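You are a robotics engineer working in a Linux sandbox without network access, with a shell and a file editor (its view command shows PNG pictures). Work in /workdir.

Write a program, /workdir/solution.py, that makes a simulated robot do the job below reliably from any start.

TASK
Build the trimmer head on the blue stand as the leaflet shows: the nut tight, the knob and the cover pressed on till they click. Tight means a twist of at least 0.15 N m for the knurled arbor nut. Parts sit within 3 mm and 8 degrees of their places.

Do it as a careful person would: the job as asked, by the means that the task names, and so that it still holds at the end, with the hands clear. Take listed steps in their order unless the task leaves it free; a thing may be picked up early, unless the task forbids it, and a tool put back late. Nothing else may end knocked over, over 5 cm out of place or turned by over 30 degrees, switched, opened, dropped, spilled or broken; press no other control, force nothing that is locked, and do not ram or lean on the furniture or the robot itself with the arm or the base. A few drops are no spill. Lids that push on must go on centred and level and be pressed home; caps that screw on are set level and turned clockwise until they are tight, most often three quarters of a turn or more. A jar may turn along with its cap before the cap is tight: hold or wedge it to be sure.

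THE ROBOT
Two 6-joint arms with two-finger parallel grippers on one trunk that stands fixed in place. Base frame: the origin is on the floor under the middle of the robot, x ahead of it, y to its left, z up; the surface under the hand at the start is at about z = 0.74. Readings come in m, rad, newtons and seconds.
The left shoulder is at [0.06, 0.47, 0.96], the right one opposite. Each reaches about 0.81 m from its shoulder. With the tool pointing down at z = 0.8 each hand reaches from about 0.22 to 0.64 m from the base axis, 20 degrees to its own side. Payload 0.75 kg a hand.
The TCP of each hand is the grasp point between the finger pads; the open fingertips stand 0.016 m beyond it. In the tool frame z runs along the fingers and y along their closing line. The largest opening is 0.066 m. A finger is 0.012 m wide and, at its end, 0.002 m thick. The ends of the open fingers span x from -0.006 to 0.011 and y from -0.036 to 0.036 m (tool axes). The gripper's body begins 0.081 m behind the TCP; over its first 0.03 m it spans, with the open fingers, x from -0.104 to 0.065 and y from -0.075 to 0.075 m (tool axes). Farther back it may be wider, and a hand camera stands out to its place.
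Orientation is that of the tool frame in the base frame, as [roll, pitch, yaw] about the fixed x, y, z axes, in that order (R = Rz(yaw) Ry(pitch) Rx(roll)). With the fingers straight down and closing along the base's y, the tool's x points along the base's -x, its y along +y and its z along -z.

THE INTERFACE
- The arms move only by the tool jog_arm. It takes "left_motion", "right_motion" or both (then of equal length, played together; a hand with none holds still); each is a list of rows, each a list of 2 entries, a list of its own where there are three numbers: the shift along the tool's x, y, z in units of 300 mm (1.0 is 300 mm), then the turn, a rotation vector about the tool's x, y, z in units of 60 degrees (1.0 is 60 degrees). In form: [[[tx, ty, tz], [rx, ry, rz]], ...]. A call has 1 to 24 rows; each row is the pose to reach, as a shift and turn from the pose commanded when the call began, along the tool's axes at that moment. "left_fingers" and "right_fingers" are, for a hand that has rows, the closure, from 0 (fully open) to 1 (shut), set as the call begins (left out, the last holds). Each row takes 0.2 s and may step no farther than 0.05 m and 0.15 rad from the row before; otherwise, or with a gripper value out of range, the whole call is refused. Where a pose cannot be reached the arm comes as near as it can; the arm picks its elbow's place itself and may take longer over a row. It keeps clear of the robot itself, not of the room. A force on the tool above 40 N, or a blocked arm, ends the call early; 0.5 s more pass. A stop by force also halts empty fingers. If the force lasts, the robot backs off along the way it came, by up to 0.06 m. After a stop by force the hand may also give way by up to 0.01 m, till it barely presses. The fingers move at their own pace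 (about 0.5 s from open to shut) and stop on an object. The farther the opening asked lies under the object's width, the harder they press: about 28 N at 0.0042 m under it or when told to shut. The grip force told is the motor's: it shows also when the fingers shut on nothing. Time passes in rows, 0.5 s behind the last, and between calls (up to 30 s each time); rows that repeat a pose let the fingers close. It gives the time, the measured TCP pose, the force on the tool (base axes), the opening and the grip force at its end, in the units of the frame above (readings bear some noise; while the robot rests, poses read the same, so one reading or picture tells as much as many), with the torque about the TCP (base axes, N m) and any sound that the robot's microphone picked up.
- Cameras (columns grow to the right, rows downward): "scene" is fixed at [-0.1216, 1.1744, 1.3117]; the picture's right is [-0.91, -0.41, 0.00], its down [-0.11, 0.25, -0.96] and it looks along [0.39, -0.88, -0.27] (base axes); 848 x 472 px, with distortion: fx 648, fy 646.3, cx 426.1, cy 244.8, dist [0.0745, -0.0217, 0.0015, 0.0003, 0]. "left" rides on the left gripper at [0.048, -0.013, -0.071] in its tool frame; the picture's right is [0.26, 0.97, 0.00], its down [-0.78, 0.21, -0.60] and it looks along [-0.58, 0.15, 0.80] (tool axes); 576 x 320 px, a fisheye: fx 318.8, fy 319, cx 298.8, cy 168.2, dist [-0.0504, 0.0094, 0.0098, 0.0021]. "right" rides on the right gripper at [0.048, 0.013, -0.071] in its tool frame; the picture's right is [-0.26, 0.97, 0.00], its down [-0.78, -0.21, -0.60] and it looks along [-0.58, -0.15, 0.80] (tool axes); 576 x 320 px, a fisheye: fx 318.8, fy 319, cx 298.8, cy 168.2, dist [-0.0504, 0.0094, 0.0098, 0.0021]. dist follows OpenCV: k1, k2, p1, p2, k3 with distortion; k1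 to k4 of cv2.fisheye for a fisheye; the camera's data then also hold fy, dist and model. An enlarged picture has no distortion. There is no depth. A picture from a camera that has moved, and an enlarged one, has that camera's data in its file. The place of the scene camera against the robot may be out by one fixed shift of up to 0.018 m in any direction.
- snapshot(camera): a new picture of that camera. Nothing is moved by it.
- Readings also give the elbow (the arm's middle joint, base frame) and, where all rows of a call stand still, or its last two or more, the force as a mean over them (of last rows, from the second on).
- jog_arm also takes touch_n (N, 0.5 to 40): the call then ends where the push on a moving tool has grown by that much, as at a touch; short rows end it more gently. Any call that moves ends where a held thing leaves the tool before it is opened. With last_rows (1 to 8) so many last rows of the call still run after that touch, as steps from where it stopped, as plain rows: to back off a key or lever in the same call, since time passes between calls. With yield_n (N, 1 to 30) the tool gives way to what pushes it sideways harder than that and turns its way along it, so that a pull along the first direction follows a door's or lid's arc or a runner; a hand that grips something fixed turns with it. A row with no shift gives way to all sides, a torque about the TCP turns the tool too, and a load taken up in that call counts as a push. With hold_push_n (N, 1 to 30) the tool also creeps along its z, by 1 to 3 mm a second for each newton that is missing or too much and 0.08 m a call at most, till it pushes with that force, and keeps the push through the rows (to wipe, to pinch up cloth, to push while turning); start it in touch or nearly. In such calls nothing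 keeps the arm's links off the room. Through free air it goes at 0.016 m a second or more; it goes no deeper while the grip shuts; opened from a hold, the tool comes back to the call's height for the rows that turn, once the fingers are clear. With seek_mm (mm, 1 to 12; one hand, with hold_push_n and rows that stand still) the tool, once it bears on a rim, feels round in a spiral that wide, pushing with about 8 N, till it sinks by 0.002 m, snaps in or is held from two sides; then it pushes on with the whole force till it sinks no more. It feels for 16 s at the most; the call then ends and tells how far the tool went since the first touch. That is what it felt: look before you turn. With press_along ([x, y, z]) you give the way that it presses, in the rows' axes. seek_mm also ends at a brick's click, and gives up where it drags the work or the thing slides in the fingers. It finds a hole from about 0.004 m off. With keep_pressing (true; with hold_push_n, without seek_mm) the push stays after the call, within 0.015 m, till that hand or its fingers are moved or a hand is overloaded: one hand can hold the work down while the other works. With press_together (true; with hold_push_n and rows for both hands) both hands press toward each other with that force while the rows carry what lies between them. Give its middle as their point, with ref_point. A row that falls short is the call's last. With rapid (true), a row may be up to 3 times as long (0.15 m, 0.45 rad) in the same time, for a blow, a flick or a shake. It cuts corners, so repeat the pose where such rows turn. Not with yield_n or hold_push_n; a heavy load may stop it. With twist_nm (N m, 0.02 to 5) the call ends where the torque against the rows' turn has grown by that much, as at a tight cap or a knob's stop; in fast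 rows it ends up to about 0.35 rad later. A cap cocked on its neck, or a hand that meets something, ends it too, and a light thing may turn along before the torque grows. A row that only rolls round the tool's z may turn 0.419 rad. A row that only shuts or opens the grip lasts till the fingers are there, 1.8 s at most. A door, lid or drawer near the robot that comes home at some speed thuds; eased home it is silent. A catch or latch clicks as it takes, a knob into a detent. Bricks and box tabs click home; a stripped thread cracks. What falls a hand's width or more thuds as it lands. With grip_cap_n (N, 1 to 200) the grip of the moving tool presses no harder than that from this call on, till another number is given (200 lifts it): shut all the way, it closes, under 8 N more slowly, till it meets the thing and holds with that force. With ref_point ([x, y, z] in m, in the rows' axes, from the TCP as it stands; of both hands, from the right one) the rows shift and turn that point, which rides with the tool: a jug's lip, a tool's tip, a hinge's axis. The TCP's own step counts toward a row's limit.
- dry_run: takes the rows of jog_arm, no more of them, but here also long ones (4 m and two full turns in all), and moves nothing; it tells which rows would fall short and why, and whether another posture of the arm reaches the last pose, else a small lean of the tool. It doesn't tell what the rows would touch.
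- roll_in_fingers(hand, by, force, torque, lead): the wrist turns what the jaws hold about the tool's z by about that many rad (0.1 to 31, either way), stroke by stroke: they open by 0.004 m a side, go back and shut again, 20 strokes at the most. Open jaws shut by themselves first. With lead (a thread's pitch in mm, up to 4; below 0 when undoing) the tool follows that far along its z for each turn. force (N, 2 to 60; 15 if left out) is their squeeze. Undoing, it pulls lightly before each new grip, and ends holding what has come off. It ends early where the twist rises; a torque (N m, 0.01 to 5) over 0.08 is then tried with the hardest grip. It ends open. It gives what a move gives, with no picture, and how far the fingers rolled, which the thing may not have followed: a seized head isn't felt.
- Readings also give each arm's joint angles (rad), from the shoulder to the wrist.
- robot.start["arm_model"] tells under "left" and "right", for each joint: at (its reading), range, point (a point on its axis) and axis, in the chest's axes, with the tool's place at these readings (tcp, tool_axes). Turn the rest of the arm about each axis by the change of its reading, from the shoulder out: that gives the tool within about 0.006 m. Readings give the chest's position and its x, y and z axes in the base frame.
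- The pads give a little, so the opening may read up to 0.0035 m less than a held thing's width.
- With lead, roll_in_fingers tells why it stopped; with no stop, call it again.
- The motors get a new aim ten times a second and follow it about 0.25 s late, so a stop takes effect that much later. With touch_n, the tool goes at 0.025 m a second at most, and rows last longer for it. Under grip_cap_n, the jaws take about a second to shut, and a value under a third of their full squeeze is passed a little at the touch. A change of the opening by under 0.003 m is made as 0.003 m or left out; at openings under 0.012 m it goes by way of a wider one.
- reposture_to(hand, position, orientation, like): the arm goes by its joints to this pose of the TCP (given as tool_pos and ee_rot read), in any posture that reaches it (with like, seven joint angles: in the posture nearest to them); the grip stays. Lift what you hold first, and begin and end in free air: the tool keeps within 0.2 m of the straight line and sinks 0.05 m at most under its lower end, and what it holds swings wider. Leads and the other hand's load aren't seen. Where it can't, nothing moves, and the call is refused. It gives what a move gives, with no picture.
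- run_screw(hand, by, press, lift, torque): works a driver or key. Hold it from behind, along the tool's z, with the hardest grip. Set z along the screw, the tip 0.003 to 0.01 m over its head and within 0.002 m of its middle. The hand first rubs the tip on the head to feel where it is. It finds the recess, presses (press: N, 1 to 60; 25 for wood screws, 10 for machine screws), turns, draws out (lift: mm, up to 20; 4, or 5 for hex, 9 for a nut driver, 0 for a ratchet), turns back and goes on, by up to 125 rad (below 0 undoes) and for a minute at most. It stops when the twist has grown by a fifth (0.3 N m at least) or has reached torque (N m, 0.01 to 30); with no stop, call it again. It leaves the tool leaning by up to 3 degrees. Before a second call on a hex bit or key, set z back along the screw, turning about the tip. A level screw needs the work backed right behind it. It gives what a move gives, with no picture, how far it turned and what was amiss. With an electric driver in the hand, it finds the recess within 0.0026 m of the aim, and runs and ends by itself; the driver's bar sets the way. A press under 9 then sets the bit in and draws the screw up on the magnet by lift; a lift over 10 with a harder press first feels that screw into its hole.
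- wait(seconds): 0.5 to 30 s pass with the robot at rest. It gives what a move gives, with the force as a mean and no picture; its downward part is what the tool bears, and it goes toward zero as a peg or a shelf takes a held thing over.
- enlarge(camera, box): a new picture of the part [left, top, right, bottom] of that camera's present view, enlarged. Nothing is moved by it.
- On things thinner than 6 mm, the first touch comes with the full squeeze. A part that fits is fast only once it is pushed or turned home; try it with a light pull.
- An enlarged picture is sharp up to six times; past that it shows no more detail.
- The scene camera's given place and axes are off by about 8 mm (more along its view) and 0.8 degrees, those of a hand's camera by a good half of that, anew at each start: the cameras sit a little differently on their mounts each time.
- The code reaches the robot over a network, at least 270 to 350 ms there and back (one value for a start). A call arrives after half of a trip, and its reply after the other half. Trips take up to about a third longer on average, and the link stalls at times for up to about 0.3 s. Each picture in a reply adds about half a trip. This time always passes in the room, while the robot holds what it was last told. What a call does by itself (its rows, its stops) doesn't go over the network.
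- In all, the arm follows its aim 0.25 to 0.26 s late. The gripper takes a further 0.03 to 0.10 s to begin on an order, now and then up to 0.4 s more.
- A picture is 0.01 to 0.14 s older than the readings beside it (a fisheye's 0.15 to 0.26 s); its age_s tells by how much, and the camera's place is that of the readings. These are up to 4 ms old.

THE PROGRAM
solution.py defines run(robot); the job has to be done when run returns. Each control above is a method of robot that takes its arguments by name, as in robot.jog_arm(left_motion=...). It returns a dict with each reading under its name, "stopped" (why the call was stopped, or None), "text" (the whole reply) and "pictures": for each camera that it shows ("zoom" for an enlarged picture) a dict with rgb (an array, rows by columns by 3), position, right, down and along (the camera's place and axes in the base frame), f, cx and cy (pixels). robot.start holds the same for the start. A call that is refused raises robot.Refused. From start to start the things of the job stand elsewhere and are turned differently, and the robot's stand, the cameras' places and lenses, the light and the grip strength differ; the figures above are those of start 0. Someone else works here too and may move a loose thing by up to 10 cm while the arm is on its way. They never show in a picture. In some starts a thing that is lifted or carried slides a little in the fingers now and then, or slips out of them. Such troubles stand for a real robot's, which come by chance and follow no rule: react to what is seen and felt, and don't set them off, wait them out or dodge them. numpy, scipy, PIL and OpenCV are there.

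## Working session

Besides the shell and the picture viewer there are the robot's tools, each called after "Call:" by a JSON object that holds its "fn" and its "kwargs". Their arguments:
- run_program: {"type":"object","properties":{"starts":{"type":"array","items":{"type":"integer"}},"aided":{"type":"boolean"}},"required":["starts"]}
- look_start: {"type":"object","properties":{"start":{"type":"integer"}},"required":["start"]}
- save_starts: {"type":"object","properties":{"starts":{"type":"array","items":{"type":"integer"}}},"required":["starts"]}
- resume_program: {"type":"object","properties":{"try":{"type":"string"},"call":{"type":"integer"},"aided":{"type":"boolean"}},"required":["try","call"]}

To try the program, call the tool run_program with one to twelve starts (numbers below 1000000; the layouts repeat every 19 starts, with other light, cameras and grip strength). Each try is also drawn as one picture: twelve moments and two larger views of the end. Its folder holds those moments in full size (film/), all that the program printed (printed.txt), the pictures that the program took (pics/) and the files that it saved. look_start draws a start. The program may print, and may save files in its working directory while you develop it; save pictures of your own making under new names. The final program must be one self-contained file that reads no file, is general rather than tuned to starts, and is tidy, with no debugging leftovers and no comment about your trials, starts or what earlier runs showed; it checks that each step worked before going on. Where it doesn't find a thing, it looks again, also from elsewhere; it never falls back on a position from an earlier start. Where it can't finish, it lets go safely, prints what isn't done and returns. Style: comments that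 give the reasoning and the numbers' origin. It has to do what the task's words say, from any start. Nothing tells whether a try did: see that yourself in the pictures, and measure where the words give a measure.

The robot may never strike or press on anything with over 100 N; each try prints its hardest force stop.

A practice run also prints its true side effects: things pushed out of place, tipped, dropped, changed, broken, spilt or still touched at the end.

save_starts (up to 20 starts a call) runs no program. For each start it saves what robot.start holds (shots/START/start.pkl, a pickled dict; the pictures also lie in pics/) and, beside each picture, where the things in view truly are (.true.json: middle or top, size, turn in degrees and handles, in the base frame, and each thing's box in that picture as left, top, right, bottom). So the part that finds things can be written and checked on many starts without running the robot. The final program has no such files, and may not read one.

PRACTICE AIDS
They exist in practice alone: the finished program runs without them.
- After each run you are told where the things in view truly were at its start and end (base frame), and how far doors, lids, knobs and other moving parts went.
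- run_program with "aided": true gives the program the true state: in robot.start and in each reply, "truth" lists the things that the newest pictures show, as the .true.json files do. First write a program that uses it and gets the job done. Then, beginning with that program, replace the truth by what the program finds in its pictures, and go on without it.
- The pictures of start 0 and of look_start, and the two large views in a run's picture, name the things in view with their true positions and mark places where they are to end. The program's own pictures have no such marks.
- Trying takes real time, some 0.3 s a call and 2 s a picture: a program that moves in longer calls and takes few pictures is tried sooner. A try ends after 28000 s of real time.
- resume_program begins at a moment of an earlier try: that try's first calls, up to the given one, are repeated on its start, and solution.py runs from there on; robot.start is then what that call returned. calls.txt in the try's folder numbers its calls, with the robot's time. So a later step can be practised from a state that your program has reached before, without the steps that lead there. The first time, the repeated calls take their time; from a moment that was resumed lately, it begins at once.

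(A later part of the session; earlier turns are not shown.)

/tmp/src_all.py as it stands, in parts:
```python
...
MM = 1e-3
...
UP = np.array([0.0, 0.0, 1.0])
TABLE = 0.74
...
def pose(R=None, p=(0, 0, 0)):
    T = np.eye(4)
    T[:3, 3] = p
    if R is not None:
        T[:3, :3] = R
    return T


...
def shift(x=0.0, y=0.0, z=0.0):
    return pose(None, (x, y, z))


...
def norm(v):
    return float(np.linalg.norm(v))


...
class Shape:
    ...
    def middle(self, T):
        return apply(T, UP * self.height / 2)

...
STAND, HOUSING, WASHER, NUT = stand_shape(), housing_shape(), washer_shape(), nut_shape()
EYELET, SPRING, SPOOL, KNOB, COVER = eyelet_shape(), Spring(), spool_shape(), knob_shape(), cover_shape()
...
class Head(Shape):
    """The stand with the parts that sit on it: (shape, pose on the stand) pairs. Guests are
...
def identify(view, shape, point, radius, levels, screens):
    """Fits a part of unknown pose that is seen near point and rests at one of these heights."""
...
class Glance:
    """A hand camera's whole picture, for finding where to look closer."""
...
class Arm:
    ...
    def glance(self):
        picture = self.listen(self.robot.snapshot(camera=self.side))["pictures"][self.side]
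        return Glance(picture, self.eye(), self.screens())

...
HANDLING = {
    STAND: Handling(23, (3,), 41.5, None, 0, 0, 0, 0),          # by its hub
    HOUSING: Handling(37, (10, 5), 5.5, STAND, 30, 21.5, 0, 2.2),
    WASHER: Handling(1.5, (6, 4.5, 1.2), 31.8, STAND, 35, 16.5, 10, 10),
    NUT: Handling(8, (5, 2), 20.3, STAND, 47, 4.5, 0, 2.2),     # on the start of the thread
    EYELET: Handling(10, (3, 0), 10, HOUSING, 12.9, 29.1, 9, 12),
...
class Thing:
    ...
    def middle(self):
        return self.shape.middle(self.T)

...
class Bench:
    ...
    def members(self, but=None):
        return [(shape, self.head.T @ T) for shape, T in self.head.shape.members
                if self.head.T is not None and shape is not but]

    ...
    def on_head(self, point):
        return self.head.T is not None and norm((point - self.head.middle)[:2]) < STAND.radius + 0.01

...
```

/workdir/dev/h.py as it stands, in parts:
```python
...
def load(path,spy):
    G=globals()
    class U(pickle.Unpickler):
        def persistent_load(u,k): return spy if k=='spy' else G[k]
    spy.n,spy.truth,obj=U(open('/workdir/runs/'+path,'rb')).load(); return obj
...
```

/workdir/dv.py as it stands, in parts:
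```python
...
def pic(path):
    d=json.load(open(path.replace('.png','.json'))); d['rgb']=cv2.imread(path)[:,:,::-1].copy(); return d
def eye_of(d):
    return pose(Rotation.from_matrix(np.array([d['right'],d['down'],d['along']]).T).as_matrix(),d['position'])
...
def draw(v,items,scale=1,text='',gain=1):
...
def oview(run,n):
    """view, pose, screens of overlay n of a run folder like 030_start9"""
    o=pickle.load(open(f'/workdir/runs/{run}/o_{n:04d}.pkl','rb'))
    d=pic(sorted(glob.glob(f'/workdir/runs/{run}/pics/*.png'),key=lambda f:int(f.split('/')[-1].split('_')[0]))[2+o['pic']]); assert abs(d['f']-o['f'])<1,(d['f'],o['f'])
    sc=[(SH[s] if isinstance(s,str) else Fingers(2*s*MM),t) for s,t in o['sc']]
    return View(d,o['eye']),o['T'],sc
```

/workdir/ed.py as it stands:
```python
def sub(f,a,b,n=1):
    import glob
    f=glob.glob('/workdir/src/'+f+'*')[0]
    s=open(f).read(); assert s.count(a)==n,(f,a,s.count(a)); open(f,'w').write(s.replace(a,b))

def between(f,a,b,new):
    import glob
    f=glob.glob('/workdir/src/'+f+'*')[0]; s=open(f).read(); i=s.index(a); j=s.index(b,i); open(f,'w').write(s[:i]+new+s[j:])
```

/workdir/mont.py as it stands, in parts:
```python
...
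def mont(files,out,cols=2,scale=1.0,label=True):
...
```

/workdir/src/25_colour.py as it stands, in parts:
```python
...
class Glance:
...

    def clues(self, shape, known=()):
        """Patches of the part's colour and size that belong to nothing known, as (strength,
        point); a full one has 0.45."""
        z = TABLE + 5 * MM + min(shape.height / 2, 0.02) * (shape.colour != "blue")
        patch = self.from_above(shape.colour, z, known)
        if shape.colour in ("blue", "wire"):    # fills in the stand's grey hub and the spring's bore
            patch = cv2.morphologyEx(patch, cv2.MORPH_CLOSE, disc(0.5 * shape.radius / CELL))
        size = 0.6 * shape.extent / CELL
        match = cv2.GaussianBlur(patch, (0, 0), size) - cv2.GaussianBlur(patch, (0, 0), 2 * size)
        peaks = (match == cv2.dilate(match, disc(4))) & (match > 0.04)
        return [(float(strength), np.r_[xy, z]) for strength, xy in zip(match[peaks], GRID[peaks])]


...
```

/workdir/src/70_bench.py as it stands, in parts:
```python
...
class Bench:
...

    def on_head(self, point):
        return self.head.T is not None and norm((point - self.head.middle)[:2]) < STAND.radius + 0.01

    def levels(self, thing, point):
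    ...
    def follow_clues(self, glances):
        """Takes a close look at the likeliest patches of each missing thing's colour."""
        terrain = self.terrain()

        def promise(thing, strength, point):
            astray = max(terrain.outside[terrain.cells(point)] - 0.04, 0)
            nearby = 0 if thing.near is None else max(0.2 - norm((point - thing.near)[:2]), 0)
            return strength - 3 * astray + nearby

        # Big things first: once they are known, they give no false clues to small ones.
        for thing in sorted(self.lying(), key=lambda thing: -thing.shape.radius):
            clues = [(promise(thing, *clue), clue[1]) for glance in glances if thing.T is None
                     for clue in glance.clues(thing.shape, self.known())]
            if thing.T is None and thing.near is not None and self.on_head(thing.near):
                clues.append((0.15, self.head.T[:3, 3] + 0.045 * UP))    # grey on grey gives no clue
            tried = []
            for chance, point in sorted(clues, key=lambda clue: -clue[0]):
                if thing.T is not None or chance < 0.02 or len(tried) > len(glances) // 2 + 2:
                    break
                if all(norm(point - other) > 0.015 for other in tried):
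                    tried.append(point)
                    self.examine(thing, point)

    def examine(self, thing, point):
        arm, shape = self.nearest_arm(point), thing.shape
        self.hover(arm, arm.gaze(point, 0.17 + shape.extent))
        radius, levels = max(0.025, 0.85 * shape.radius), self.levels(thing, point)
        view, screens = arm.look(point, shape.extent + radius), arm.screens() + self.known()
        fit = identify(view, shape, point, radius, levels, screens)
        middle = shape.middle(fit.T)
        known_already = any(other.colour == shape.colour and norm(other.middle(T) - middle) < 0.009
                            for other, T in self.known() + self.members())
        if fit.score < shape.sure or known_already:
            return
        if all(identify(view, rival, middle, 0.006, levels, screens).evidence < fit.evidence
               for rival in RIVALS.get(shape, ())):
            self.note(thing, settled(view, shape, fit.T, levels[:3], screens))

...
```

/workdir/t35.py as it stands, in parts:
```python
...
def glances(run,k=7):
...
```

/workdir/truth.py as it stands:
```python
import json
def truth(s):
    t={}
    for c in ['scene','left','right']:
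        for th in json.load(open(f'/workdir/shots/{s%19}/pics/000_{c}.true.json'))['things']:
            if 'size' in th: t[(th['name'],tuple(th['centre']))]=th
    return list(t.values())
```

```bash
cd /workdir && cat dev/log.py && cat src/50_terrain.py && cat lg.sh && ls runs/041_start1531 | head -30
```

```text
# ---- dev logging
import time as _t, traceback as _tb, pickle as _pk
np.set_printoptions(precision=1,suppress=True,linewidth=200)
CAP=2300
class _S: n=0; t=0; truth={}; view=None; k=0; f=None; fits=[]; job=None; pic=0; line=''; text=''
def _log(*a): print(f'[{_S.n} {_S.t:.0f}]',*a,file=_S.f,flush=True)
def _say(s): _S.line+=' '+s; _log('##',s)
def _mm(d): return np.r_[d[:3]*1e3,d[3:]/DEG]
class _Spy:
    def __init__(s,robot): s.r=robot; s.upd(robot.start)
    def upd(s,r):
        _S.t=r.get('time_s',_S.t); seen={}
        for t in r.get('truth') or []: seen.setdefault(t['name'].split()[-1],[]).append(t)
        _S.truth.update(seen)
    def __getattr__(s,n):
        f=getattr(s.r,n)
        if n in('start','Refused'): return f
        def g(*a,**k):
            if _S.t>CAP: raise RuntimeError('time cap')
            r=f(*a,**k); _S.n+=1; s.upd(r)
            x=[l for l in r['text'].split('\n') if l.startswith('heard')]
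            if r['stopped'] or x: _log('  STOP/HEARD',r['stopped'],x)
            return r
        return g
def _err(shape,T):
    ts=_S.truth.get(shape.name)
    if not ts or T is None: return ''
    m=STAND.middle(T) if shape.name=='stand' else shape.middle(T)
    t=min(ts,key=lambda t:norm(m-t['centre'])); return f"err {(m-t['centre'])*1e3} tilt {between(T[:3,2],UP)/DEG:.0f}/{t['tilt']} yaw {heading(T[:,0])/DEG:.0f}/{t['yaw']:.0f}"
def _overlay(tag,shape,T,sc):
    v=_S.view; im=v.rgb[:,:,::-1].copy(); P,D=seen_edges(v,shape,T,sc)
    if len(P):
        uv,n=outline(v,T,P,D); o,c=v.crossings(uv,n,3); ok=(c*np.exp(-.5*(o/1.3)**2)).max(1)>.4
        for p,k in zip(uv,ok): cv2.circle(im,tuple(np.round(p*8).astype(int)),12,(0,255,0) if k else (0,0,255),-1,cv2.LINE_AA,3)
    for c,w in(((0,0,0),4),((0,255,255),2)): cv2.putText(im,f'{_S.n} {tag}',(4,26),0,.9,c,w,cv2.LINE_AA)
    cv2.imwrite(f'o_{_S.n:04d}.jpg',im,[1,85])
    _pk.dump(dict(eye=v.eye,f=v.f,c=v.centre,T=T,name=shape.name,pic=_S.pic,sc=[(getattr(s,'half',s.name),t) for s,t in sc]),open(f'o_{_S.n:04d}.pkl','wb'))
def _wrap(cls,name,pre=None,post=None):
    f=getattr(cls,name)
    def g(*a,**k):
        st=pre(*a,**k) if pre else None; r=None
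        try: r=f(*a,**k); return r
        finally:
            if post: post(st,r,*a,**k)
    setattr(cls,name,g)
_search=search
def search(view,shape,guesses,radius,spreads,screens=(),tries=4):
    f=_search(view,shape,guesses,radius,spreads,screens,tries); _S.fits.append((shape,f,screens)); return f
def _flush():
    if _S.view is not None and _S.fits:
        sh,f,sc=max([x for x in _S.fits if x[0] is _S.fits[0][0]],key=lambda x:x[1].score)
        _overlay(f'{sh.name} {f.score:.2f}',sh,f.T,sc)
    s=' '.join(f'{x[0].name[:3]}{x[1].score:.2f}/{x[1].count}' for x in _S.fits); _S.fits=[]; return s
def _looked(st,r,*a,**k): _S.view=r; _S.pic+=1
def _prelook(*a,**k):
    s=_flush()
    if s: _log('  fits',s)
_wrap(Arm,'look',_prelook,_looked)
def _gl(st,r,*a): _S.pic+=1; _log('  glance pic',_S.pic)
_wrap(Arm,'glance',_prelook,_gl)
_cal=calibrate
def calibrate(s,f):
    m=_cal(s,f); _log('  calib',_flush(),m*1e3); return m
_wrap(Bench,'see',lambda s,a,t,r:t.T,lambda T,r,s,a,t,rad:_log('  see',a.side[0],_flush(),'d',_mm(gap(T,t.T)) if t.T is not None else 'LOST',_err(t.shape,t.T),'ends %.0f'%t.ends if t.ends else ''))
_wrap(Bench,'examine',None,lambda T,r,s,t,p:_log('  examine',p*1e3,_flush(),'NO' if t.T is None else _err(t.shape,t.T) or 'yes'))
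_wrap(Bench,'see_member',lambda s,a,sh:s.head.T@s.head.shape.place(sh),lambda T,r,s,a,sh:_log('  member',_flush(),'d',_mm(gap(T,s.head.T@s.head.shape.place(sh)))))
_wrap(Bench,'see_held',lambda s,a:a.hold,lambda T,r,s,a:_log('  held',_flush(),'d',_mm(gap(T,a.hold)),'w %.1f'%(a.width*1e3),_err(a.load.shape,a.tips()@a.hold) if a.load else ''))
def _d(arm,T): q,st,_=arm.postures(T[None]); return f'{arm.side[0]}{between(-T[:3,2],UP)/DEG:.0f}'
_wrap(Plan,'pick',None,lambda st,r,p,*x:r and _say(f'{p.shape.name[:3]}:{_d(r[0],r[2])}'+{.018:'F',.02:'E'}.get(round(r[1].width,4),'')))
_wrap(Job,'insert',lambda s,a,p:_say('>'+_d(a,p@inv(a.hold))[1:]))
_wrap(Job,'set_down',lambda s,a,p:_say('_'+_d(a,p@inv(a.hold))[1:]))
_wrap(Job,'tighten',lambda s,n,l:_say(f'T{l*1e3:.1f}'))
_wrap(Job,'shove',lambda s,a,T,o,h,way:_say(f'shove{_d(a,T)}{(way[:2]*1e3).astype(int)}'),lambda st,r,s,*a:s.head.T is not None and s.home is not None and _log('  dragged',(s.head.T[:3,3]-s.home)*1e3))
def _mounted(st,r,s):
    if r:
        sh,T=s.head.shape.members[-1]; _log('MOUNTED',sh.name,T[:3,3]*1e3,'tilt %.1f yaw %.1f'%(between(T[:3,2],UP)/DEG,heading(T[:,0])/DEG)); _S.line+='+'
_wrap(Job,'mount',None,_mounted)
_wrap(Bench,'survey',None,lambda st,r,s:_log('  boards',[(np.array(b.boxes[0][1][:2])*2,T[:2,3]*1e3,round(heading(T[:,0])/DEG)) for b,T in s.boards],[(t['centre'],t['yaw']) for t in _S.truth.get('board',[])]))
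def _sunk(st,r,a,T,p,depth,sway,turns): _S.text+=' |%s F%.0f'%((apply(a.tips(),p)-apply(T,p))*1e3,a.force[2])+'*'*(turns>1)
_wrap(Arm,'sink',None,_sunk)
def _low(st,r,a,*x,**k): _log('  lower',_S.text); _S.text=''
_wrap(Arm,'lower',None,_low)
_wrap(Arm,'travel',None,lambda st,r,a,T,t:_log('  travel',a.side[0],T[:3,3]*1e3,'miss',_mm(gap(T,a.tips()))[:3],'drift',(a.drift*1e3).round()))
_wrap(Arm,'grip',None,lambda st,r,a,o,**k:o==0 and _log('  grip %.1f'%(a.width*1e3),a.ff,a.force))
_wrap(Arm,'roll',None,lambda st,r,a,an,ax,*x,**k:_log('  roll %.1f q %.2f'%(an,a.q[5]*a.mirror),r,(a.tips()[:3,3]-ax)*1e3,'M',(a.moment*100).round(),'w %.1f'%(a.width*1e3)))
def _stk(st,r,a,*x,**tw):
    if _S.truth: a.robot.snapshot(camera=a.side); _S.pic+=1; _log('  stroke',r and r[1],_S.truth['nut'][0]['yaw'],_S.truth['nut'][0]['centre'][2])
_wrap(Arm,'stroke',None,_stk)
_wrap(Arm,'read',None,lambda st,r,a,rep:a.__dict__.update(ff=rep[a.side+'_finger_force'],moment=np.array(rep[a.side+'_moment'])))
_wrap(Arm,'anchor',lambda a,q:(a.tips(),_S.t),lambda st,r,a,q:_log('  anchor',_mm(gap(st[0],a.tips())),'%.1f s'%(_S.t-st[1])))
_wrap(Job,'doubt',lambda s,sh:_say('DOUBT'))
_V=[0]
def _von(*a,**k): _V[0]=1
def _voff(*a,**k): _V[0]=0
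_wrap(Arm,'press',_von,_voff); _wrap(Arm,'drag',_von,_voff)
_wrap(Arm,'play',None,lambda st,r,a,*x,**k:_V[0] and _log('    tips',a.tips()[:3,3]*1e3,'F',a.force,'w %.1f'%(a.width*1e3)))
def _tinit(s,m): Exception.__init__(s,m); _say(f'!{_S.n} {m.split(":")[-1][4:30]}!')
Trouble.__init__=_tinit
_run=run
def run(robot):
    _S.f=open('log.txt','w'); c=_t.process_time()
    try: _run(_Spy(robot))
    except Exception: print(''.join(_tb.format_exc().splitlines(True)[-7 if _S.t<CAP else -1:])); _log(_tb.format_exc())
    _log('LINE',_S.line); import re; print(re.sub(r' \w\w\w:[lr]\d+ >\d+( T9.0)?\+','+',_S.line),f'T={_S.t:.0f} n={_S.n} cpu={_t.process_time()-c:.0f}')

# ------------------------------------------------------------------------ free space

def hand_body():
    """Points on the gripper's body, its camera and the wrist, from the fingertips. The first
    two blocks are the body's given bounds."""
    blocks = [(-107, 62, 75, 98), (-107, 62, 75, 130), (30, 62, 30, 80), (-45, 45, 45, 217)]
    return MM * np.array([(x, y, -back) for far, near, side, back in blocks
                          for x in np.linspace(far, near, (near - far) // 20 + 2)
                          for y in np.linspace(-side, side, side // 10 + 2)])


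HAND_BODY = hand_body()


class Terrain:
    """A map, in cells of 1 mm, of the heights that the hand has to stay above.

    The hand comes and goes plumb, so what is clear at the bottom is clear all the way."""

    CORNER, SIZE = np.array([0.0, -0.85]), (950, 1700)

    def __init__(self, things, outline, berth=0.025):
        z = np.full(self.SIZE, TABLE, np.float32)
        for shape, T in things:
            points = apply(T, shape.skin)
            np.maximum.at(z, self.cells(points), points[:, 2].astype(np.float32))
        self.things, self.outline = things, outline
        # The leaflet (0.27 m high, leaning back by 20 degrees) and the baskets stand at least
        # 25 mm beyond the work's outline, never on the robot's side of it.
        beyond = self.distances(np.vstack([outline, [(0, -0.7, 0), (0, 0.7, 0)]]))
        z = np.maximum(z, TABLE + np.clip((beyond - berth) / 0.35, 0, 0.27))
        z[:195] = np.maximum(z[:195], 0.84)     # the robot's own platform
        self.maps = {0: z}

    def heights(self, points, margin):
        """The greatest height within a margin (mm) of each point."""
        if margin not in self.maps:
            self.maps[margin] = cv2.dilate(self.maps[0], disc(margin))
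        return self.maps[margin][self.cells(points)]

    def cells(self, points):
        cells = ((points[..., :2] - self.CORNER) / MM + 0.5).astype(np.int32)
        return tuple(np.clip(cells[..., k], 0, self.SIZE[k] - 1) for k in range(2))

    def distances(self, points):
        """A map of the distance to the points' convex hull."""
        outside = np.ones(self.SIZE, np.uint8)
        cv2.fillConvexPoly(outside, cv2.convexHull(np.column_stack(self.cells(points)[::-1])), 0)
        return cv2.distanceTransform(outside, cv2.DIST_L2, 5) * np.float32(MM)

    @cached_property
    def outside(self):
        """A map of the distance from the work's outline."""
        return self.distances(self.outline)

    def room(self, poses, points, margin):
        """At each pose, the least height of these points of the hand over the map."""
        rooms = []
        for first in range(0, len(poses), 500):
            T = poses[first:first + 500]
            P = points @ T[:, :3, :3].transpose(0, 2, 1) + T[:, None, :3, 3]
            rooms.append((P[..., 2] - self.heights(P, margin)).min(1))
        return np.concatenate(rooms + [[]])

    def sunk(self, shape, T):
        """How far an error of seeing has put a part's underside below what it rests on."""
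        points = apply(T, shape.skin)
        underside = points[points[:, 2] < points[:, 2].min() + 0.5 * MM]
        return np.clip(np.median(self.heights(underside, 0) - underside[:, 2]), 0, 5 * MM)

    def cost(self, poses, opening):
        """Infinite where the hand would touch something, 1 where a finger comes within 5 mm."""
        fingers = Fingers(opening).skin
        cost = np.where(self.room(poses, HAND_BODY, 5) < 2 * MM, np.inf, 0)
        for margin, worse in (5, 1), (1, np.inf):
            test = np.flatnonzero(cost == (worse > 1))
            cost[test[self.room(poses[test], fingers, margin) < 0]] = worse
        return cost

    def spots(self, radius, arms):
        """Level free places for a part, those that both arms reach best first."""
        points = np.mgrid[0.24:0.8:0.01, -0.6:0.6:0.01, 0:1].reshape(3, -1).T
        # The table is sure to go on for 0.1 m round the work's outline.
        points = points[self.outside[self.cells(points)] < 0.05]
        round_it = np.array([share * (radius + 0.01) * flat(a) for share in np.linspace(0, 1, 6)
                             for a in np.arange(0, 2 * np.pi, 0.2)])
        heights = self.heights(points[:, None] + round_it, 5)
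        points[:, 2] = heights[:, 0]
        points = points[(np.ptp(heights, axis=1) < MM) & (points[:, 2] < BOARD_TOP + MM)]
        spots = []
        for point in points[np.argsort(np.max([arm.distance(points) for arm in arms], 0))]:
            if all(norm(point - other) > 0.03 + 0.002 * len(spots) for other in spots):
                spots.append(point)
        return spots[:18]

#!/bin/bash
# lg.sh run start from to [exclude regex]
awk -F'[][ ]' -v a=$3 -v b=$4 '$2>=a && $2<=b' runs/$1_start$2/log.txt | grep -v -E "${5:-travel}" | sed 's/  */ /g; s/\[ /[/g; s/ \]/]/g' | cut -c1-${W:-170}
calls.txt
film
film.png
log.txt
o_0005.jpg
o_0005.pkl
o_0008.jpg
o_0008.pkl
o_0009.jpg
o_0009.pkl
o_0011.jpg
o_0011.pkl
o_0013.jpg
o_0013.pkl
o_0015.jpg
o_0015.pkl
o_0017.jpg
o_0017.pkl
o_0019.jpg
o_0019.pkl
o_0024.jpg
o_0024.pkl
o_0025.jpg
o_0025.pkl
o_0027.jpg
o_0027.pkl
o_0029.jpg
o_0029.pkl
o_0031.jpg
o_0031.pkl
```

```bash
cd /workdir && cat mont.py; python3 - <<'E'
from dv import *
ims=[]
for s,n in (1531,81),(1535,74),(1529,86),(1537,82):
    fs=sorted(glob.glob(f'runs/041_start{s}/pics/*.png'),key=lambda f:int(f.split('/')[-1].split('_')[0]))
    for k in (n,n+1,n+2):
        f=[x for x in fs if int(x.split('/')[-1].split('_')[0])==k][0]; print(f)
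        im=cv2.imread(f); ims.append(cv2.resize(im,(im.shape[1]*320//im.shape[0],320)))
rows=[np.hstack(ims[3*i:3*i+3]) for i in range(4)]
w=max(r.shape[1] for r in rows)
cv2.imwrite('/tmp/a.png',np.vstack([np.pad(r,((0,0),(0,w-r.shape[1]),(0,0))) for r in rows]))
E
```

```text
import sys, cv2, numpy as np
def mont(files,out,cols=2,scale=1.0,label=True):
    ims=[]
    for f in files:
        im=cv2.imread(f) if isinstance(f,str) else f
        if scale!=1: im=cv2.resize(im,None,fx=scale,fy=scale,interpolation=cv2.INTER_CUBIC if scale>1 else cv2.INTER_AREA)
        im=im.copy()
        if label and isinstance(f,str): cv2.putText(im,'/'.join(f.split('/')[-3:]).replace('/pics',''),(4,14),0,0.45,(0,255,255),1,cv2.LINE_AA)
        ims.append(im)
    h=max(i.shape[0] for i in ims); w=max(i.shape[1] for i in ims)
    rows=(len(ims)+cols-1)//cols
    M=np.zeros((rows*h,cols*w,3),np.uint8)
    for k,i in enumerate(ims): M[k//cols*h:k//cols*h+i.shape[0],k%cols*w:k%cols*w+i.shape[1]]=i
    cv2.imwrite(out,M)
if __name__=='__main__':
    mont(sys.argv[4:],sys.argv[1],int(sys.argv[2]),float(sys.argv[3]))Traceback (most recent call last):
  File "<stdin>", line 6, in <module>
IndexError: list index out of range
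```

```bash
cd /workdir && python3 - <<'E'
from dv import *
ims=[]
for s,n in (1531,81),(1535,74),(1529,86),(1537,82):
    fs=sorted(glob.glob(f'runs/041_start{s}/pics/*.png'),key=lambda f:int(f.split('/')[-1].split('_')[0]))
    for k in (n,n+1):
        f=fs[2+k]; print(f)
        im=cv2.imread(f); ims.append(cv2.resize(im,(im.shape[1]*320//im.shape[0],320)))
rows=[np.hstack(ims[2*i:2*i+2]) for i in range(4)]
w=max(r.shape[1] for r in rows)
cv2.imwrite('/tmp/a.png',np.vstack([np.pad(r,((0,0),(0,w-r.shape[1]),(0,0))) for r in rows]))
E
```

```text
runs/041_start1531/pics/447_right.png
runs/041_start1531/pics/449_zoom.png
runs/041_start1535/pics/357_left.png
runs/041_start1535/pics/359_zoom.png
runs/041_start1529/pics/478_right.png
runs/041_start1529/pics/481_zoom.png
runs/041_start1537/pics/421_right.png
runs/041_start1537/pics/423_zoom.png
```

View /tmp/a.png

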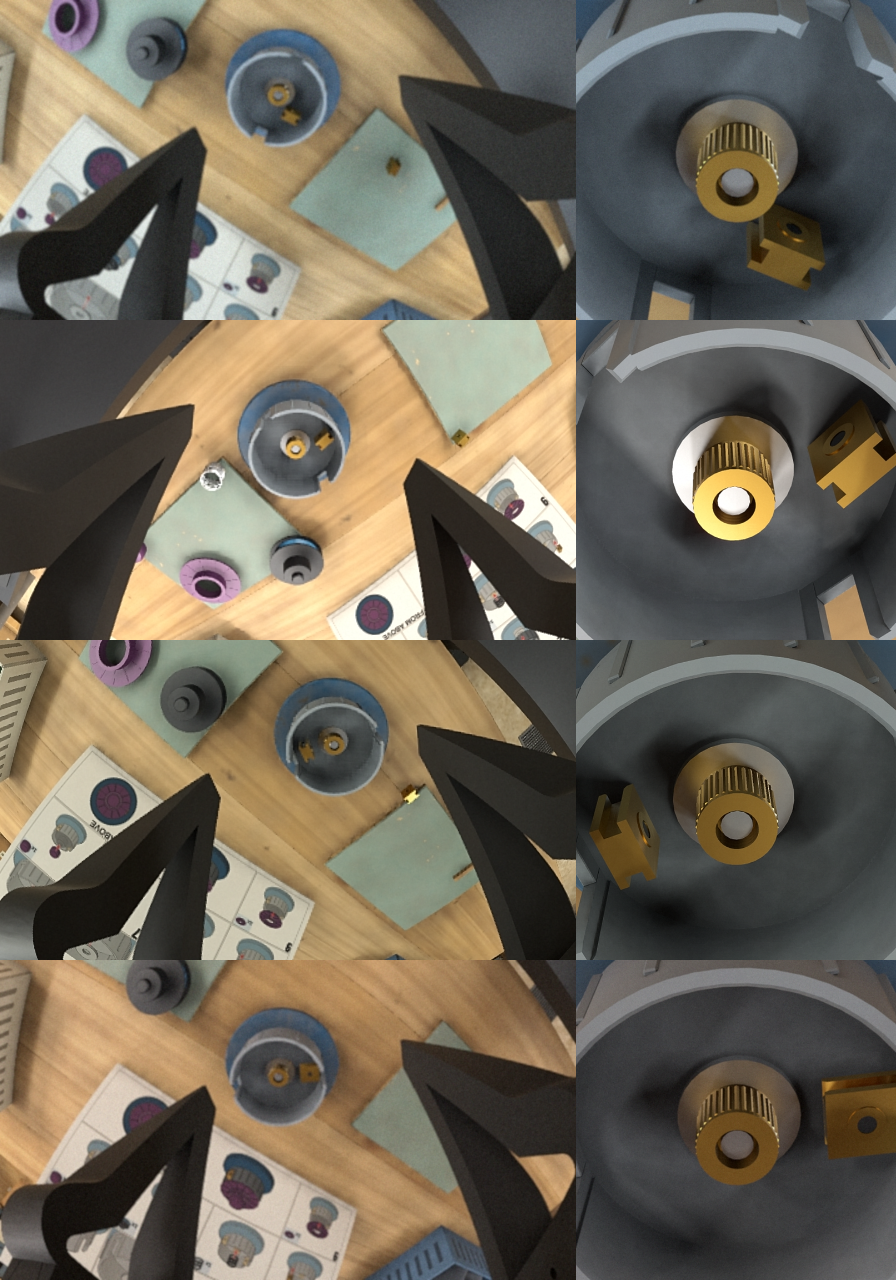

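```bash
cd /workdir && cp -r src keep/src041 && cat > /tmp/e.py <<'E'
from ed import sub
sub('25','''    def clues(self, shape, known=()):
        """Patches of the part's colour and size that belong to nothing known, as (strength,
        point); a full one has 0.45."""
        z = TABLE + 5 * MM + min(shape.height / 2, 0.02) * (shape.colour != "blue")
''','''    def clues(self, shape, known=(), level=TABLE + 5 * MM):
        """Patches of the part's colour and size that belong to nothing known, as (strength,
        point); a full one has 0.45."""
        z = level + min(shape.height / 2, 0.02) * (shape.colour != "blue")
''')
sub('70','''            if thing.T is None and thing.near is not None and self.on_head(thing.near):
                clues.append((0.15, self.head.T[:3, 3] + 0.045 * UP))    # grey on grey gives no clue
''','''            if thing.T is None and thing.near is not None and self.on_head(thing.near, 0.06):
                clues.append((0.15, self.clue_on_head(thing.shape, glances[-1])))
''')
sub('70','''    def examine(self, thing, point):
''','''    def clue_on_head(self, shape, glance):
        """Where a part most likely lies if it has fallen on the head. Grey on grey gives no clue."""
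        floor = self.head.T[:3, 3] + HANDLING[WASHER].z * MM * UP
        alike = [(member, T) for member, T in self.members() if member.colour == shape.colour]
        clues = [clue for clue in glance.clues(shape, alike, floor[2]) if self.on_head(clue[1])]
        return max(clues + [(0, floor + 0.01 * UP)], key=lambda clue: clue[0])[1]

    def examine(self, thing, point):
''')
sub('70','''    def on_head(self, point):
        return self.head.T is not None and norm((point - self.head.middle)[:2]) < STAND.radius + 0.01
''','''    def on_head(self, point, margin=0.01):
        return self.head.T is not None and norm((point - self.head.middle)[:2]) < STAND.radius + margin
''')
E
PYTHONPATH=. python3 /tmp/e.py; for s in 1531 1535 1529 1537 1530; do echo == $s; grep -n -E "DROP|glance pic|examine|MOUNTED" runs/041_start$s/log.txt | sed 's/  */ /g' | awk '/MOUNTED nut/{f=1} f' | cut -c1-150 | head -$([ $s = 1530 ] && echo 60 || echo 8); done
```

```text
== 1531
220:[297 764] MOUNTED nut [-0. 0. 38.] tilt 0.0 yaw -70.5
258:[390 994] ## !390 DROP!
261:[395 1009] glance pic 81
263:[397 1013] examine [352.1 -39.7 784.7] eye0.27/183 eye0.20/136 NO
266:[402 1052] glance pic 83
269:[406 1064] examine [352.1 -39.7 784.7] eye0.22/66 eye0.19/65 NO
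271:[408 1096] glance pic 85
273:[410 1101] examine [352.1 -39.7 784.7] eye0.31/142 eye0.21/123 NO
== 1535
211:[288 714] MOUNTED nut [-0. -0. 38.] tilt 0.0 yaw 124.4
222:[308 761] ## !308 DROP!
224:[311 766] glance pic 74
226:[313 770] examine [346.2 35.4 784.6] eye0.29/184 eye0.35/121 NO
228:[315 797] glance pic 76
230:[317 801] examine [346.2 35.4 784.6] eye0.32/178 eye0.22/133 NO
233:[321 837] glance pic 78
236:[325 850] examine [346.2 35.4 784.6] eye0.30/204 eye0.27/129 NO
== 1529
230:[337 881] MOUNTED nut [-0. -0. 38.] tilt 0.0 yaw 115.6
269:[423 1098] ## !423 DROP!
271:[426 1104] glance pic 86
273:[428 1107] examine [ 342. -154.3 784.3] eye0.34/179 eye0.26/157 NO
276:[431 1144] glance pic 88
279:[434 1155] examine [ 342. -154.3 784.3] eye0.32/183 eye0.28/153 NO
281:[436 1185] glance pic 90
283:[438 1190] examine [ 342. -154.3 784.3] eye0.34/174 eye0.31/35 NO
== 1537
247:[350 924] MOUNTED nut [ 0. 0. 38.] tilt 0.0 yaw -80.4
258:[369 970] ## !369 DROP!
260:[372 975] glance pic 82
262:[374 979] examine [453.8 -88.1 783.7] eye0.29/142 eye0.21/74 NO
265:[378 1016] glance pic 84
268:[381 1027] examine [453.8 -88.1 783.7] eye0.25/203 eye0.20/59 NO
270:[383 1057] glance pic 86
272:[385 1061] examine [453.8 -88.1 783.7] eye0.30/143 eye0.22/67 NO
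== 1530
209:[287 716] MOUNTED nut [-0. 0. 38.] tilt 0.0 yaw 80.3
220:[307 764] ## !307 DROP!
222:[310 770] glance pic 73
224:[312 774] examine [386.4 62.8 784.9] eye0.40/221 eye0.32/112 NO
226:[314 799] glance pic 75
228:[316 804] examine [386.4 62.8 784.9] eye0.40/203 eye0.30/115 NO
231:[320 839] glance pic 77
234:[324 850] examine [386.4 62.8 784.9] eye0.40/222 eye0.26/143 NO
236:[326 879] glance pic 79
238:[328 882] examine [386.4 62.8 784.9] eye0.43/212 eye0.29/111 NO
241:[332 918] glance pic 81
244:[336 928] examine [386.4 62.8 784.9] eye0.41/179 eye0.26/143 NO
246:[338 960] glance pic 83
248:[340 965] examine [386.4 62.8 784.9] eye0.43/213 eye0.26/139 NO
250:[342 996] glance pic 85
252:[344 999] examine [386.4 62.8 784.9] eye0.40/216 eye0.24/156 NO
255:[348 1037] glance pic 87
258:[352 1048] examine [386.4 62.8 784.9] eye0.39/217 eye0.30/115 NO
260:[354 1079] glance pic 89
262:[356 1084] examine [386.4 62.8 784.9] eye0.44/212 eye0.26/145 NO
264:[358 1114] glance pic 91
266:[360 1118] examine [386.4 62.8 784.9] eye0.41/205 eye0.31/114 NO
268:[362 1147] glance pic 93
270:[364 1152] examine [386.4 62.8 784.9] eye0.41/218 eye0.30/114 NO
273:[368 1188] glance pic 95
276:[372 1201] examine [386.4 62.8 784.9] eye0.40/216 eye0.23/127 NO
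278:[374 1228] glance pic 97
280:[376 1232] examine [386.4 62.8 784.9] eye0.43/213 eye0.32/120 NO
283:[380 1268] glance pic 99
286:[384 1279] examine [386.4 62.8 784.9] eye0.41/221 eye0.30/112 NO
288:[386 1309] glance pic 101
290:[388 1316] examine [386.4 62.8 784.9] eye0.40/213 eye0.42/219 NO
292:[390 1344] glance pic 103
294:[392 1347] examine [386.4 62.8 784.9] eye0.40/212 eye0.24/134 NO
297:[396 1386] glance pic 105
300:[400 1398] examine [386.4 62.8 784.9] eye0.41/217 eye0.30/110 NO
302:[402 1431] glance pic 107
304:[404 1436] examine [386.4 62.8 784.9] eye0.42/214 eye0.25/160 NO
306:[406 1465] glance pic 109
308:[408 1469] examine [386.4 62.8 784.9] eye0.40/218 eye0.30/113 NO
310:[410 1500] glance pic 111
312:[412 1505] examine [386.4 62.8 784.9] eye0.41/218 eye0.31/112 NO
315:[416 1543] glance pic 113
318:[420 1554] examine [386.4 62.8 784.9] eye0.40/218 eye0.30/114 NO
320:[422 1586] glance pic 115
322:[424 1590] examine [386.4 62.8 784.9] eye0.39/217 eye0.30/102 NO
325:[428 1629] glance pic 117
328:[432 1641] examine [386.4 62.8 784.9] eye0.44/173 eye0.24/147 NO
330:[434 1673] glance pic 119
332:[436 1678] examine [386.4 62.8 784.9] eye0.40/220 eye0.25/116 NO
334:[438 1709] glance pic 121
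336:[440 1713] examine [386.4 62.8 784.9] eye0.42/211 eye0.30/108 NO
339:[444 1750] glance pic 123
342:[448 1761] examine [386.4 62.8 784.9] eye0.38/214 eye0.25/147 NO
344:[450 1792] glance pic 125
346:[452 1797] examine [386.4 62.8 784.9] eye0.41/222 eye0.31/113 NO
349:[454 1826] glance pic 127
351:[456 1830] examine [386.4 62.8 784.9] eye0.43/204 eye0.25/174 NO
353:[458 1861] glance pic 129
355:[460 1865] examine [386.4 62.8 784.9] eye0.39/210 eye0.30/112 NO
```

```bash
cd /workdir && cat > t60.py <<'E'
from dv import *
def head_of(run,call):
    fs=[f for f in sorted(glob.glob(f'runs/{run}/o_*.pkl')) if int(f[-8:-4])<=call]
    o=pickle.load(open(fs[-1],'rb')); return [t for s,t in o['sc'] if s=='stand'][0]
out=[]
for s,n,call in (1531,81,397),(1535,74,313),(1529,86,428),(1537,82,374),(1530,73,312):
    run=f'041_start{s}'
    fs=sorted(glob.glob(f'runs/{run}/pics/*.png'),key=lambda f:int(f.split('/')[-1].split('_')[0]))
    g=pic(fs[2+n]); z=pic(fs[3+n]); v,T,sc=oview(run,call)
    eye=eye_of(g)
    # same joint errors for both pictures, roughly
    eye=pose(v.eye[:3,:3]@eye_of(z)[:3,:3].T@eye[:3,:3], eye[:3,3]+v.eye[:3,3]-eye_of(z)[:3,3])
    H=head_of(run,call); mem=[(STAND,np.eye(4)),(HOUSING,shift(z=.03)),(WASHER,shift(z=.035)),(NUT,shift(z=.038))]
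    G=Glance(g,eye,[])
    cl=[c for c in G.clues(EYELET,[(NUT,H@shift(z=.038))],H[2,3]+.035) if norm((c[1]-H[:3,3])[:2])<.075]
    print(s,[(round(a,2),((b-H[:3,3])*1e3).round()) for a,b in cl])
    p=max(cl,key=lambda c:c[0])[1]; hd=Head(mem)
    sc=[(hd if a is STAND else a,t) for a,t in sc]; t0=time.time()
    f=identify(v,EYELET,p,.025,list(TABLE+np.arange(0,hd.height+.004,.008)),sc)
    print(f.score,f.count,((EYELET.middle(f.T)-H[:3,3])*1e3).round(),time.time()-t0)
    out.append(draw(v,[(EYELET,f.T,sc)],.5))
mont(out,'/tmp/a.png',3)
E
python3 t60.py
```

```text
1531 [(0.24, array([12., 22., 45.]))]
0.7393617213071049 153 [10. 25. 44.] 1.8438851833343506
1535 [(0.23, array([12., 27., 45.]))]
0.8434869894906429 177 [12. 28. 45.] 1.765474796295166
1529 [(0.15, array([ 28., -24.,  45.]))]
0.7898244486096972 184 [ 22. -19.  45.] 1.445288896560669
1537 [(0.31, array([-20.,  26.,  45.]))]
0.7919155470032634 171 [-18.  27.  41.] 1.4296033382415771
1530 [(0.23, array([-0., 31., 45.]))]
0.8192556124843717 180 [-1. 27. 46.] 1.7174656391143799
```

View /tmp/a.png

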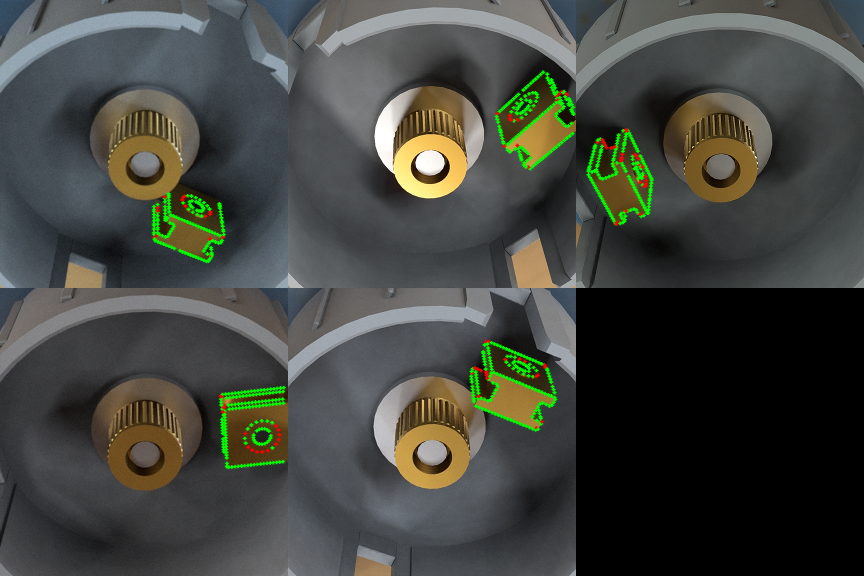

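```bash
cd /workdir; grep -n "DROP" runs/041_start1530/log.txt | head -5 | cut -c1-60; awk '/DROP/{n++} n>=4' runs/041_start1530/log.txt | grep -v travel | sed 's/  */ /g' | cut -c1-200 | head -50
```

```text
107:[131 336] ## !131 DROP!
143:[188 467] ## !188 DROP!
220:[307 764] ## !307 DROP!
476:[653 2628] ## !653 DROP!
584:[752 3039] LINE  hou:l10 >0+ was:l0 !131 DROP! was:l10 w
[653 2628] ## !653 DROP!
[657 2642] glance pic 178
[659 2646] examine [386.6 62.5 784.9] spr0.32/207 spr0.33/203 spr0.30/194 spr0.35/189 yes
[661 2656] see l sta0.70/579 d [-0. -0.4 0.7 -0. 0. -0. ] 
[662 2656] see l spr0.28/216 spr0.33/212 spr0.35/209 spr0.34/212 spr0.45/115 spr0.52/107 d [ 5.8 -1.9 -20.2 16.8 39.7 -48. ] 
[662 2656] ## spr:l22
[662 2656] ## spr:l22
[664 2671] ## !664 spring is not where it was!
[664 2671] see l spr0.10/63 spr0.12/79 spr0.28/89 spr0.29/104 spr0.31/77 spr0.27/95 d LOST 
[666 2684] glance pic 183
[668 2687] examine [386.6 62.1 785.6] spr0.29/192 spr0.28/195 spr0.32/215 spr0.35/216 yes
[670 2696] see l sta0.69/583 d [ 0. 0.4 -0.5 -0. -0. 0. ] 
[671 2696] see l spr0.32/235 spr0.32/236 spr0.32/228 spr0.31/234 spr0.45/26 spr0.48/27 d [ 1.4 -1.8 0.4 -0.7 -0.6 -0.5] 
[671 2696] ## spr:l3
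[673 2707] see l spr0.31/235 spr0.33/232 spr0.38/177 spr0.40/173 spr0.39/99 spr0.43/120 d [ 8.4 -8.5 -0.7 2.5 -48.6 94.3] 
[673 2707] ## !673 spring lies otherwise than!
[675 2717] see l sta0.69/575 d [ 0.3 -0. 0.2 0. -0. -0. ] 
[676 2717] see l spr0.32/213 spr0.32/214 spr0.33/233 spr0.32/231 spr0.48/126 spr0.49/126 d [ 2.3 1.6 -24.7 47.5 -24.3 130.8] 
[676 2717] ## spr:l17
[676 2717] ## spr:l17
[678 2733] ## !678 spring is not where it was!
[678 2733] see l spr0.09/88 spr0.13/73 spr0.19/87 spr0.19/88 spr0.29/93 spr0.35/111 d LOST 
[680 2746] glance pic 191
[682 2750] examine [387. 62.5 785.3] spr0.31/201 spr0.32/196 spr0.32/236 spr0.32/231 NO
[684 2760] examine [368. 182. 759.] spr0.09/207 spr0.09/201 spr0.20/192 spr0.19/197 NO
[689 2774] examine [648. -40. 759.] spr0.21/203 spr0.23/197 spr0.25/87 spr0.27/86 NO
[693 2787] glance pic 195
[695 2791] examine [387. 62.5 785.3] spr0.30/210 spr0.32/207 spr0.34/208 spr0.33/207 NO
[697 2802] examine [388. 352. 759.] spr0.18/199 spr0.22/188 spr0.18/204 spr0.19/184 NO
[700 2812] glance pic 198
[704 2824] examine [387. 62.5 785.3] spr0.29/197 spr0.31/195 spr0.32/212 spr0.37/207 yes
[706 2833] see l sta0.70/588 d [-0.4 0.1 -0.4 0. 0. 0. ] 
[707 2833] see l spr0.29/213 spr0.32/223 spr0.31/207 spr0.32/210 spr0.46/107 spr0.54/114 d [ 7.9 -7. -21.8 76.3 -84.6 124.2] 
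[707 2833] ## spr:l22
[707 2833] ## spr:l22
[709 2849] ## !709 spring is not where it was!
[709 2849] see l spr0.12/89 spr0.14/90 spr0.25/104 spr0.28/100 spr0.27/102 spr0.28/93 d LOST 
[711 2863] glance pic 203
[713 2866] examine [386.6 62.6 784.9] spr0.32/205 spr0.33/199 spr0.32/220 spr0.35/207 yes
[715 2875] see l sta0.70/587 d [-0. -0. 0.3 -0. 0. -0.1] 
[716 2875] see l spr0.31/212 spr0.33/207 spr0.34/230 spr0.31/234 spr0.45/32 spr0.50/26 d [ 1.6 -1.8 1.8 0. -0. 0.1] 
[716 2875] ## spr:l20
[718 2887] ## !718 spring is not where it was!
[718 2887] see l spr0.24/217 spr0.26/217 spr0.25/230 spr0.28/227 spr0.36/53 spr0.33/60 d LOST 
[720 2899] glance pic 208
[722 2902] examine [386.5 62.6 785.2] spr0.30/203 spr0.28/199 spr0.32/224 spr0.36/207 yes
[724 2913] see l sta0.70/585 d [ 0.6 -0.1 0.8 -0. -0.1 -0. ] 
[725 2913] see l spr0.30/228 spr0.32/222 spr0.32/202 spr0.32/214 spr0.43/139 spr0.47/132 d [ 10. -6.7 -22.1 -67.9 75.9 -109.1] 
[725 2913] ## spr:l21
[725 2913] ## spr:l21
```

```bash
cd /workdir && grep -v travel runs/041_start1522/log.txt | tail -32 | head -16| sed 's/  */ /g' | cut -c1-200; echo; awk '/DROP/{n++} n>=1' runs/041_start1536/log.txt | grep -v travel | sed 's/  */ /g' | cut -c1-220 | head -30
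```

```text
[643 1651] ## kno:r0
[645 1654] see r kno0.81/165 d [ 1. 0.5 -0.2 0. 0. 0. ] 
[655 1678] lower |[-0.2 -0.2 21.7] F1 |[-0.2 0.7 17.7] F2 |[ 0.4 0. 15. ] F2 |[-0.5 -0.5 11.8] F1 |[0.5 0.3 8. ] F1 |[0. 0.1 5. ] F2 |[0. 0.4 1.9] F-0 |[-0.4 0.1 -1.3] F2
[656 1679] grip 38.6 29.9 [-1.5 -0.7 -0.3]
[658 1681] held kno0.78/148 d [ 0.4 0.2 0.9 0. -0.1 0. ] w 38.6 
[660 1686] ## !660 DROP!
[663 1691] glance pic 139
[665 1696] examine [ 508. -382. 755.3] kno0.26/161 kno0.32/150 NO
[667 1700] examine [ 626. -234. 755.3] kno0.20/163 kno0.32/152 NO
[669 1705] examine [ 422.7 -173.3 784.7] kno0.42/54 kno0.66/24 yes
[671 1710] see r sta0.79/524 d [ 0.2 -0.1 0.3 -0. -0. 0. ] 
[672 1710] see r kno0.60/26 kno0.34/146 kno0.61/25 d [-1. 0.2 1.7 -0.5 0.8 0. ] 
[672 1710] ## !672 e is no way to take the kn!
[674 1717] see r sta0.78/528 d [ 0.1 0.4 0.4 0.1 -0. -0.1] 
[675 1717] see r kno0.57/30 kno0.34/148 kno0.47/26 d [-0.4 -0.3 1.5 -0.3 0.4 0. ] 
[675 1717] ## !675 e is no way to take the kn!

[193 523] ## !193 DROP!
[196 528] glance pic 54
[198 531] examine [ 446.5 -106.8 785.1] was0.79/183 spr0.15/112 spr0.18/105 spr0.26/116 spr0.27/114 yes
[200 545] see r sta0.66/810 sta0.66/809 d [-0.2 0. 0.2 0. 0. -0. ] 
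[201 545] see r was0.78/184 d [-0. 0.2 0.4 -0. -0. 0. ] 
[201 545] ## was:r20
[201 545] ## was:r20
[203 556] see r was0.78/160 d [ 0.1 -0.2 -0.3 0. -0. 0. ] 
[211 575] lower |[-0.9 -0.1 8.9] F-1 |[0.6 0.5 7.6] F1 |[ 0.1 -0.5 4.7] F2 |[-0.3 -0.9 2.3] F0 |[1. 0.5 0.9] F1 |[ 0.1 0.7 -0.1] F1
[212 577] grip 0.0 25.5 [-4. -1.4 -0.5]
[213 578] ## !213 fingers did not close on t!
[216 586] see r sta0.32/810 sta0.33/796 sta0.29/818 sta0.56/815 d [-1. -0.8 3. -9.7 0.8 -5.4] 
[217 586] see r was0.82/174 d [10.9 0.8 -0.1 0.3 0.2 -0. ] 
[217 586] ## was:r21
[217 586] ## was:r21
[219 599] see r was0.79/159 d [ 0.9 -0.2 -0.5 0.4 -0.2 0. ] 
[227 618] lower |[-0.8 -0.1 10.2] F0 |[ 0.3 -0.5 7.8] F2 |[-0.6 -0.7 5.1] F1 |[ 0.1 -0.3 2.7] F1 |[0.4 0. 1.5] F3 |[2. 1. 1.1] F4
[228 620] grip 0.0 25.8 [-0.1 -0.1 -0.2]
[229 622] ## !229 fingers did not close on t!
[233 630] see r sta0.54/834 sta0.54/832 sta0.26/780 sta0.31/821 d [-0.3 0.7 0.2 -0.6 1.3 -0.2] 
[234 630] see r was0.78/162 d [12.8 -6.9 0.8 -0.5 0.1 0. ] 
[234 630] ## was:r15
[234 630] ## was:r15
[237 646] see r was0.79/143 d [ 0.8 0.5 0.7 -0.3 0.2 -0. ] 
[248 672] lower |[-0.4 0.5 10.7] F-1 |[-1.3 0.3 7.9] F0 |[-1.3 0.8 5.1] F1 |[0.4 1.2 4.7] F2 |[-1.5 -1. 0.3] F2 |[-0.4 1.3 -0.4] F2 |[ 0. 0.6 -2.6] F2 |[ 0.4 0.8 -2.7] F2 |[ 0.5 0.8 -2.8] F4
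[249 673] grip 29.8 32.8 [ 2.1 2.4 -0.6]
[250 676] STOP/HEARD stopped in row 6 (right hand): the held thing left the tool; the commanded pose is now the measured one []
[251 677] anchor [-0.7 0.7 -0.1 0.2 0.1 -0.1] 1.0 s
[251 677] ## !251 washer slipped out of the !
[256 688] glance pic 65
```

```bash
cd /workdir && python3 mont.py /tmp/a.png 4 0.55 runs/041_start1530/o_0{659,662,664,673}.jpg runs/041_start1522/o_0{665,669,671,672}.jpg runs/041_start1536/o_0{203,216,219,237}.jpg; ls runs/041_start1522/pics | awk -F_ '$1>=700 && $1<=780' | tr '\n' ' '; grep -i -E "knob" runs/041_start1522/*.txt | grep -v log.txt | cut -c1-300 | head
```

```text
700_zoom.json 700_zoom.png 701_zoom.json 701_zoom.png 703_zoom.json 703_zoom.png 705_zoom.json 705_zoom.png 718_zoom.json 718_zoom.png 723_right.json 723_right.png 726_zoom.json 726_zoom.png 728_zoom.json 728_zoom.png 730_zoom.json 730_zoom.png 732_zoom.json 732_zoom.png 733_zoom.json 733_zoom.png 735_zoom.json 735_zoom.png 736_zoom.json 736_zoom.png 738_zoom.json 738_zoom.png 739_zoom.json 739_zoom.png 741_zoom.json 741_zoom.png 742_zoom.json 742_zoom.png 744_zoom.json 744_zoom.png 745_zoom.json 745_zoom.png 747_zoom.json 747_zoom.png 748_zoom.json 748_zoom.png 750_zoom.json 750_zoom.png 751_zoom.json 751_zoom.png runs/041_start1522/printed.txt:Not done: knob, cover. Last trouble: there is no way to take the knob from where it lies
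```

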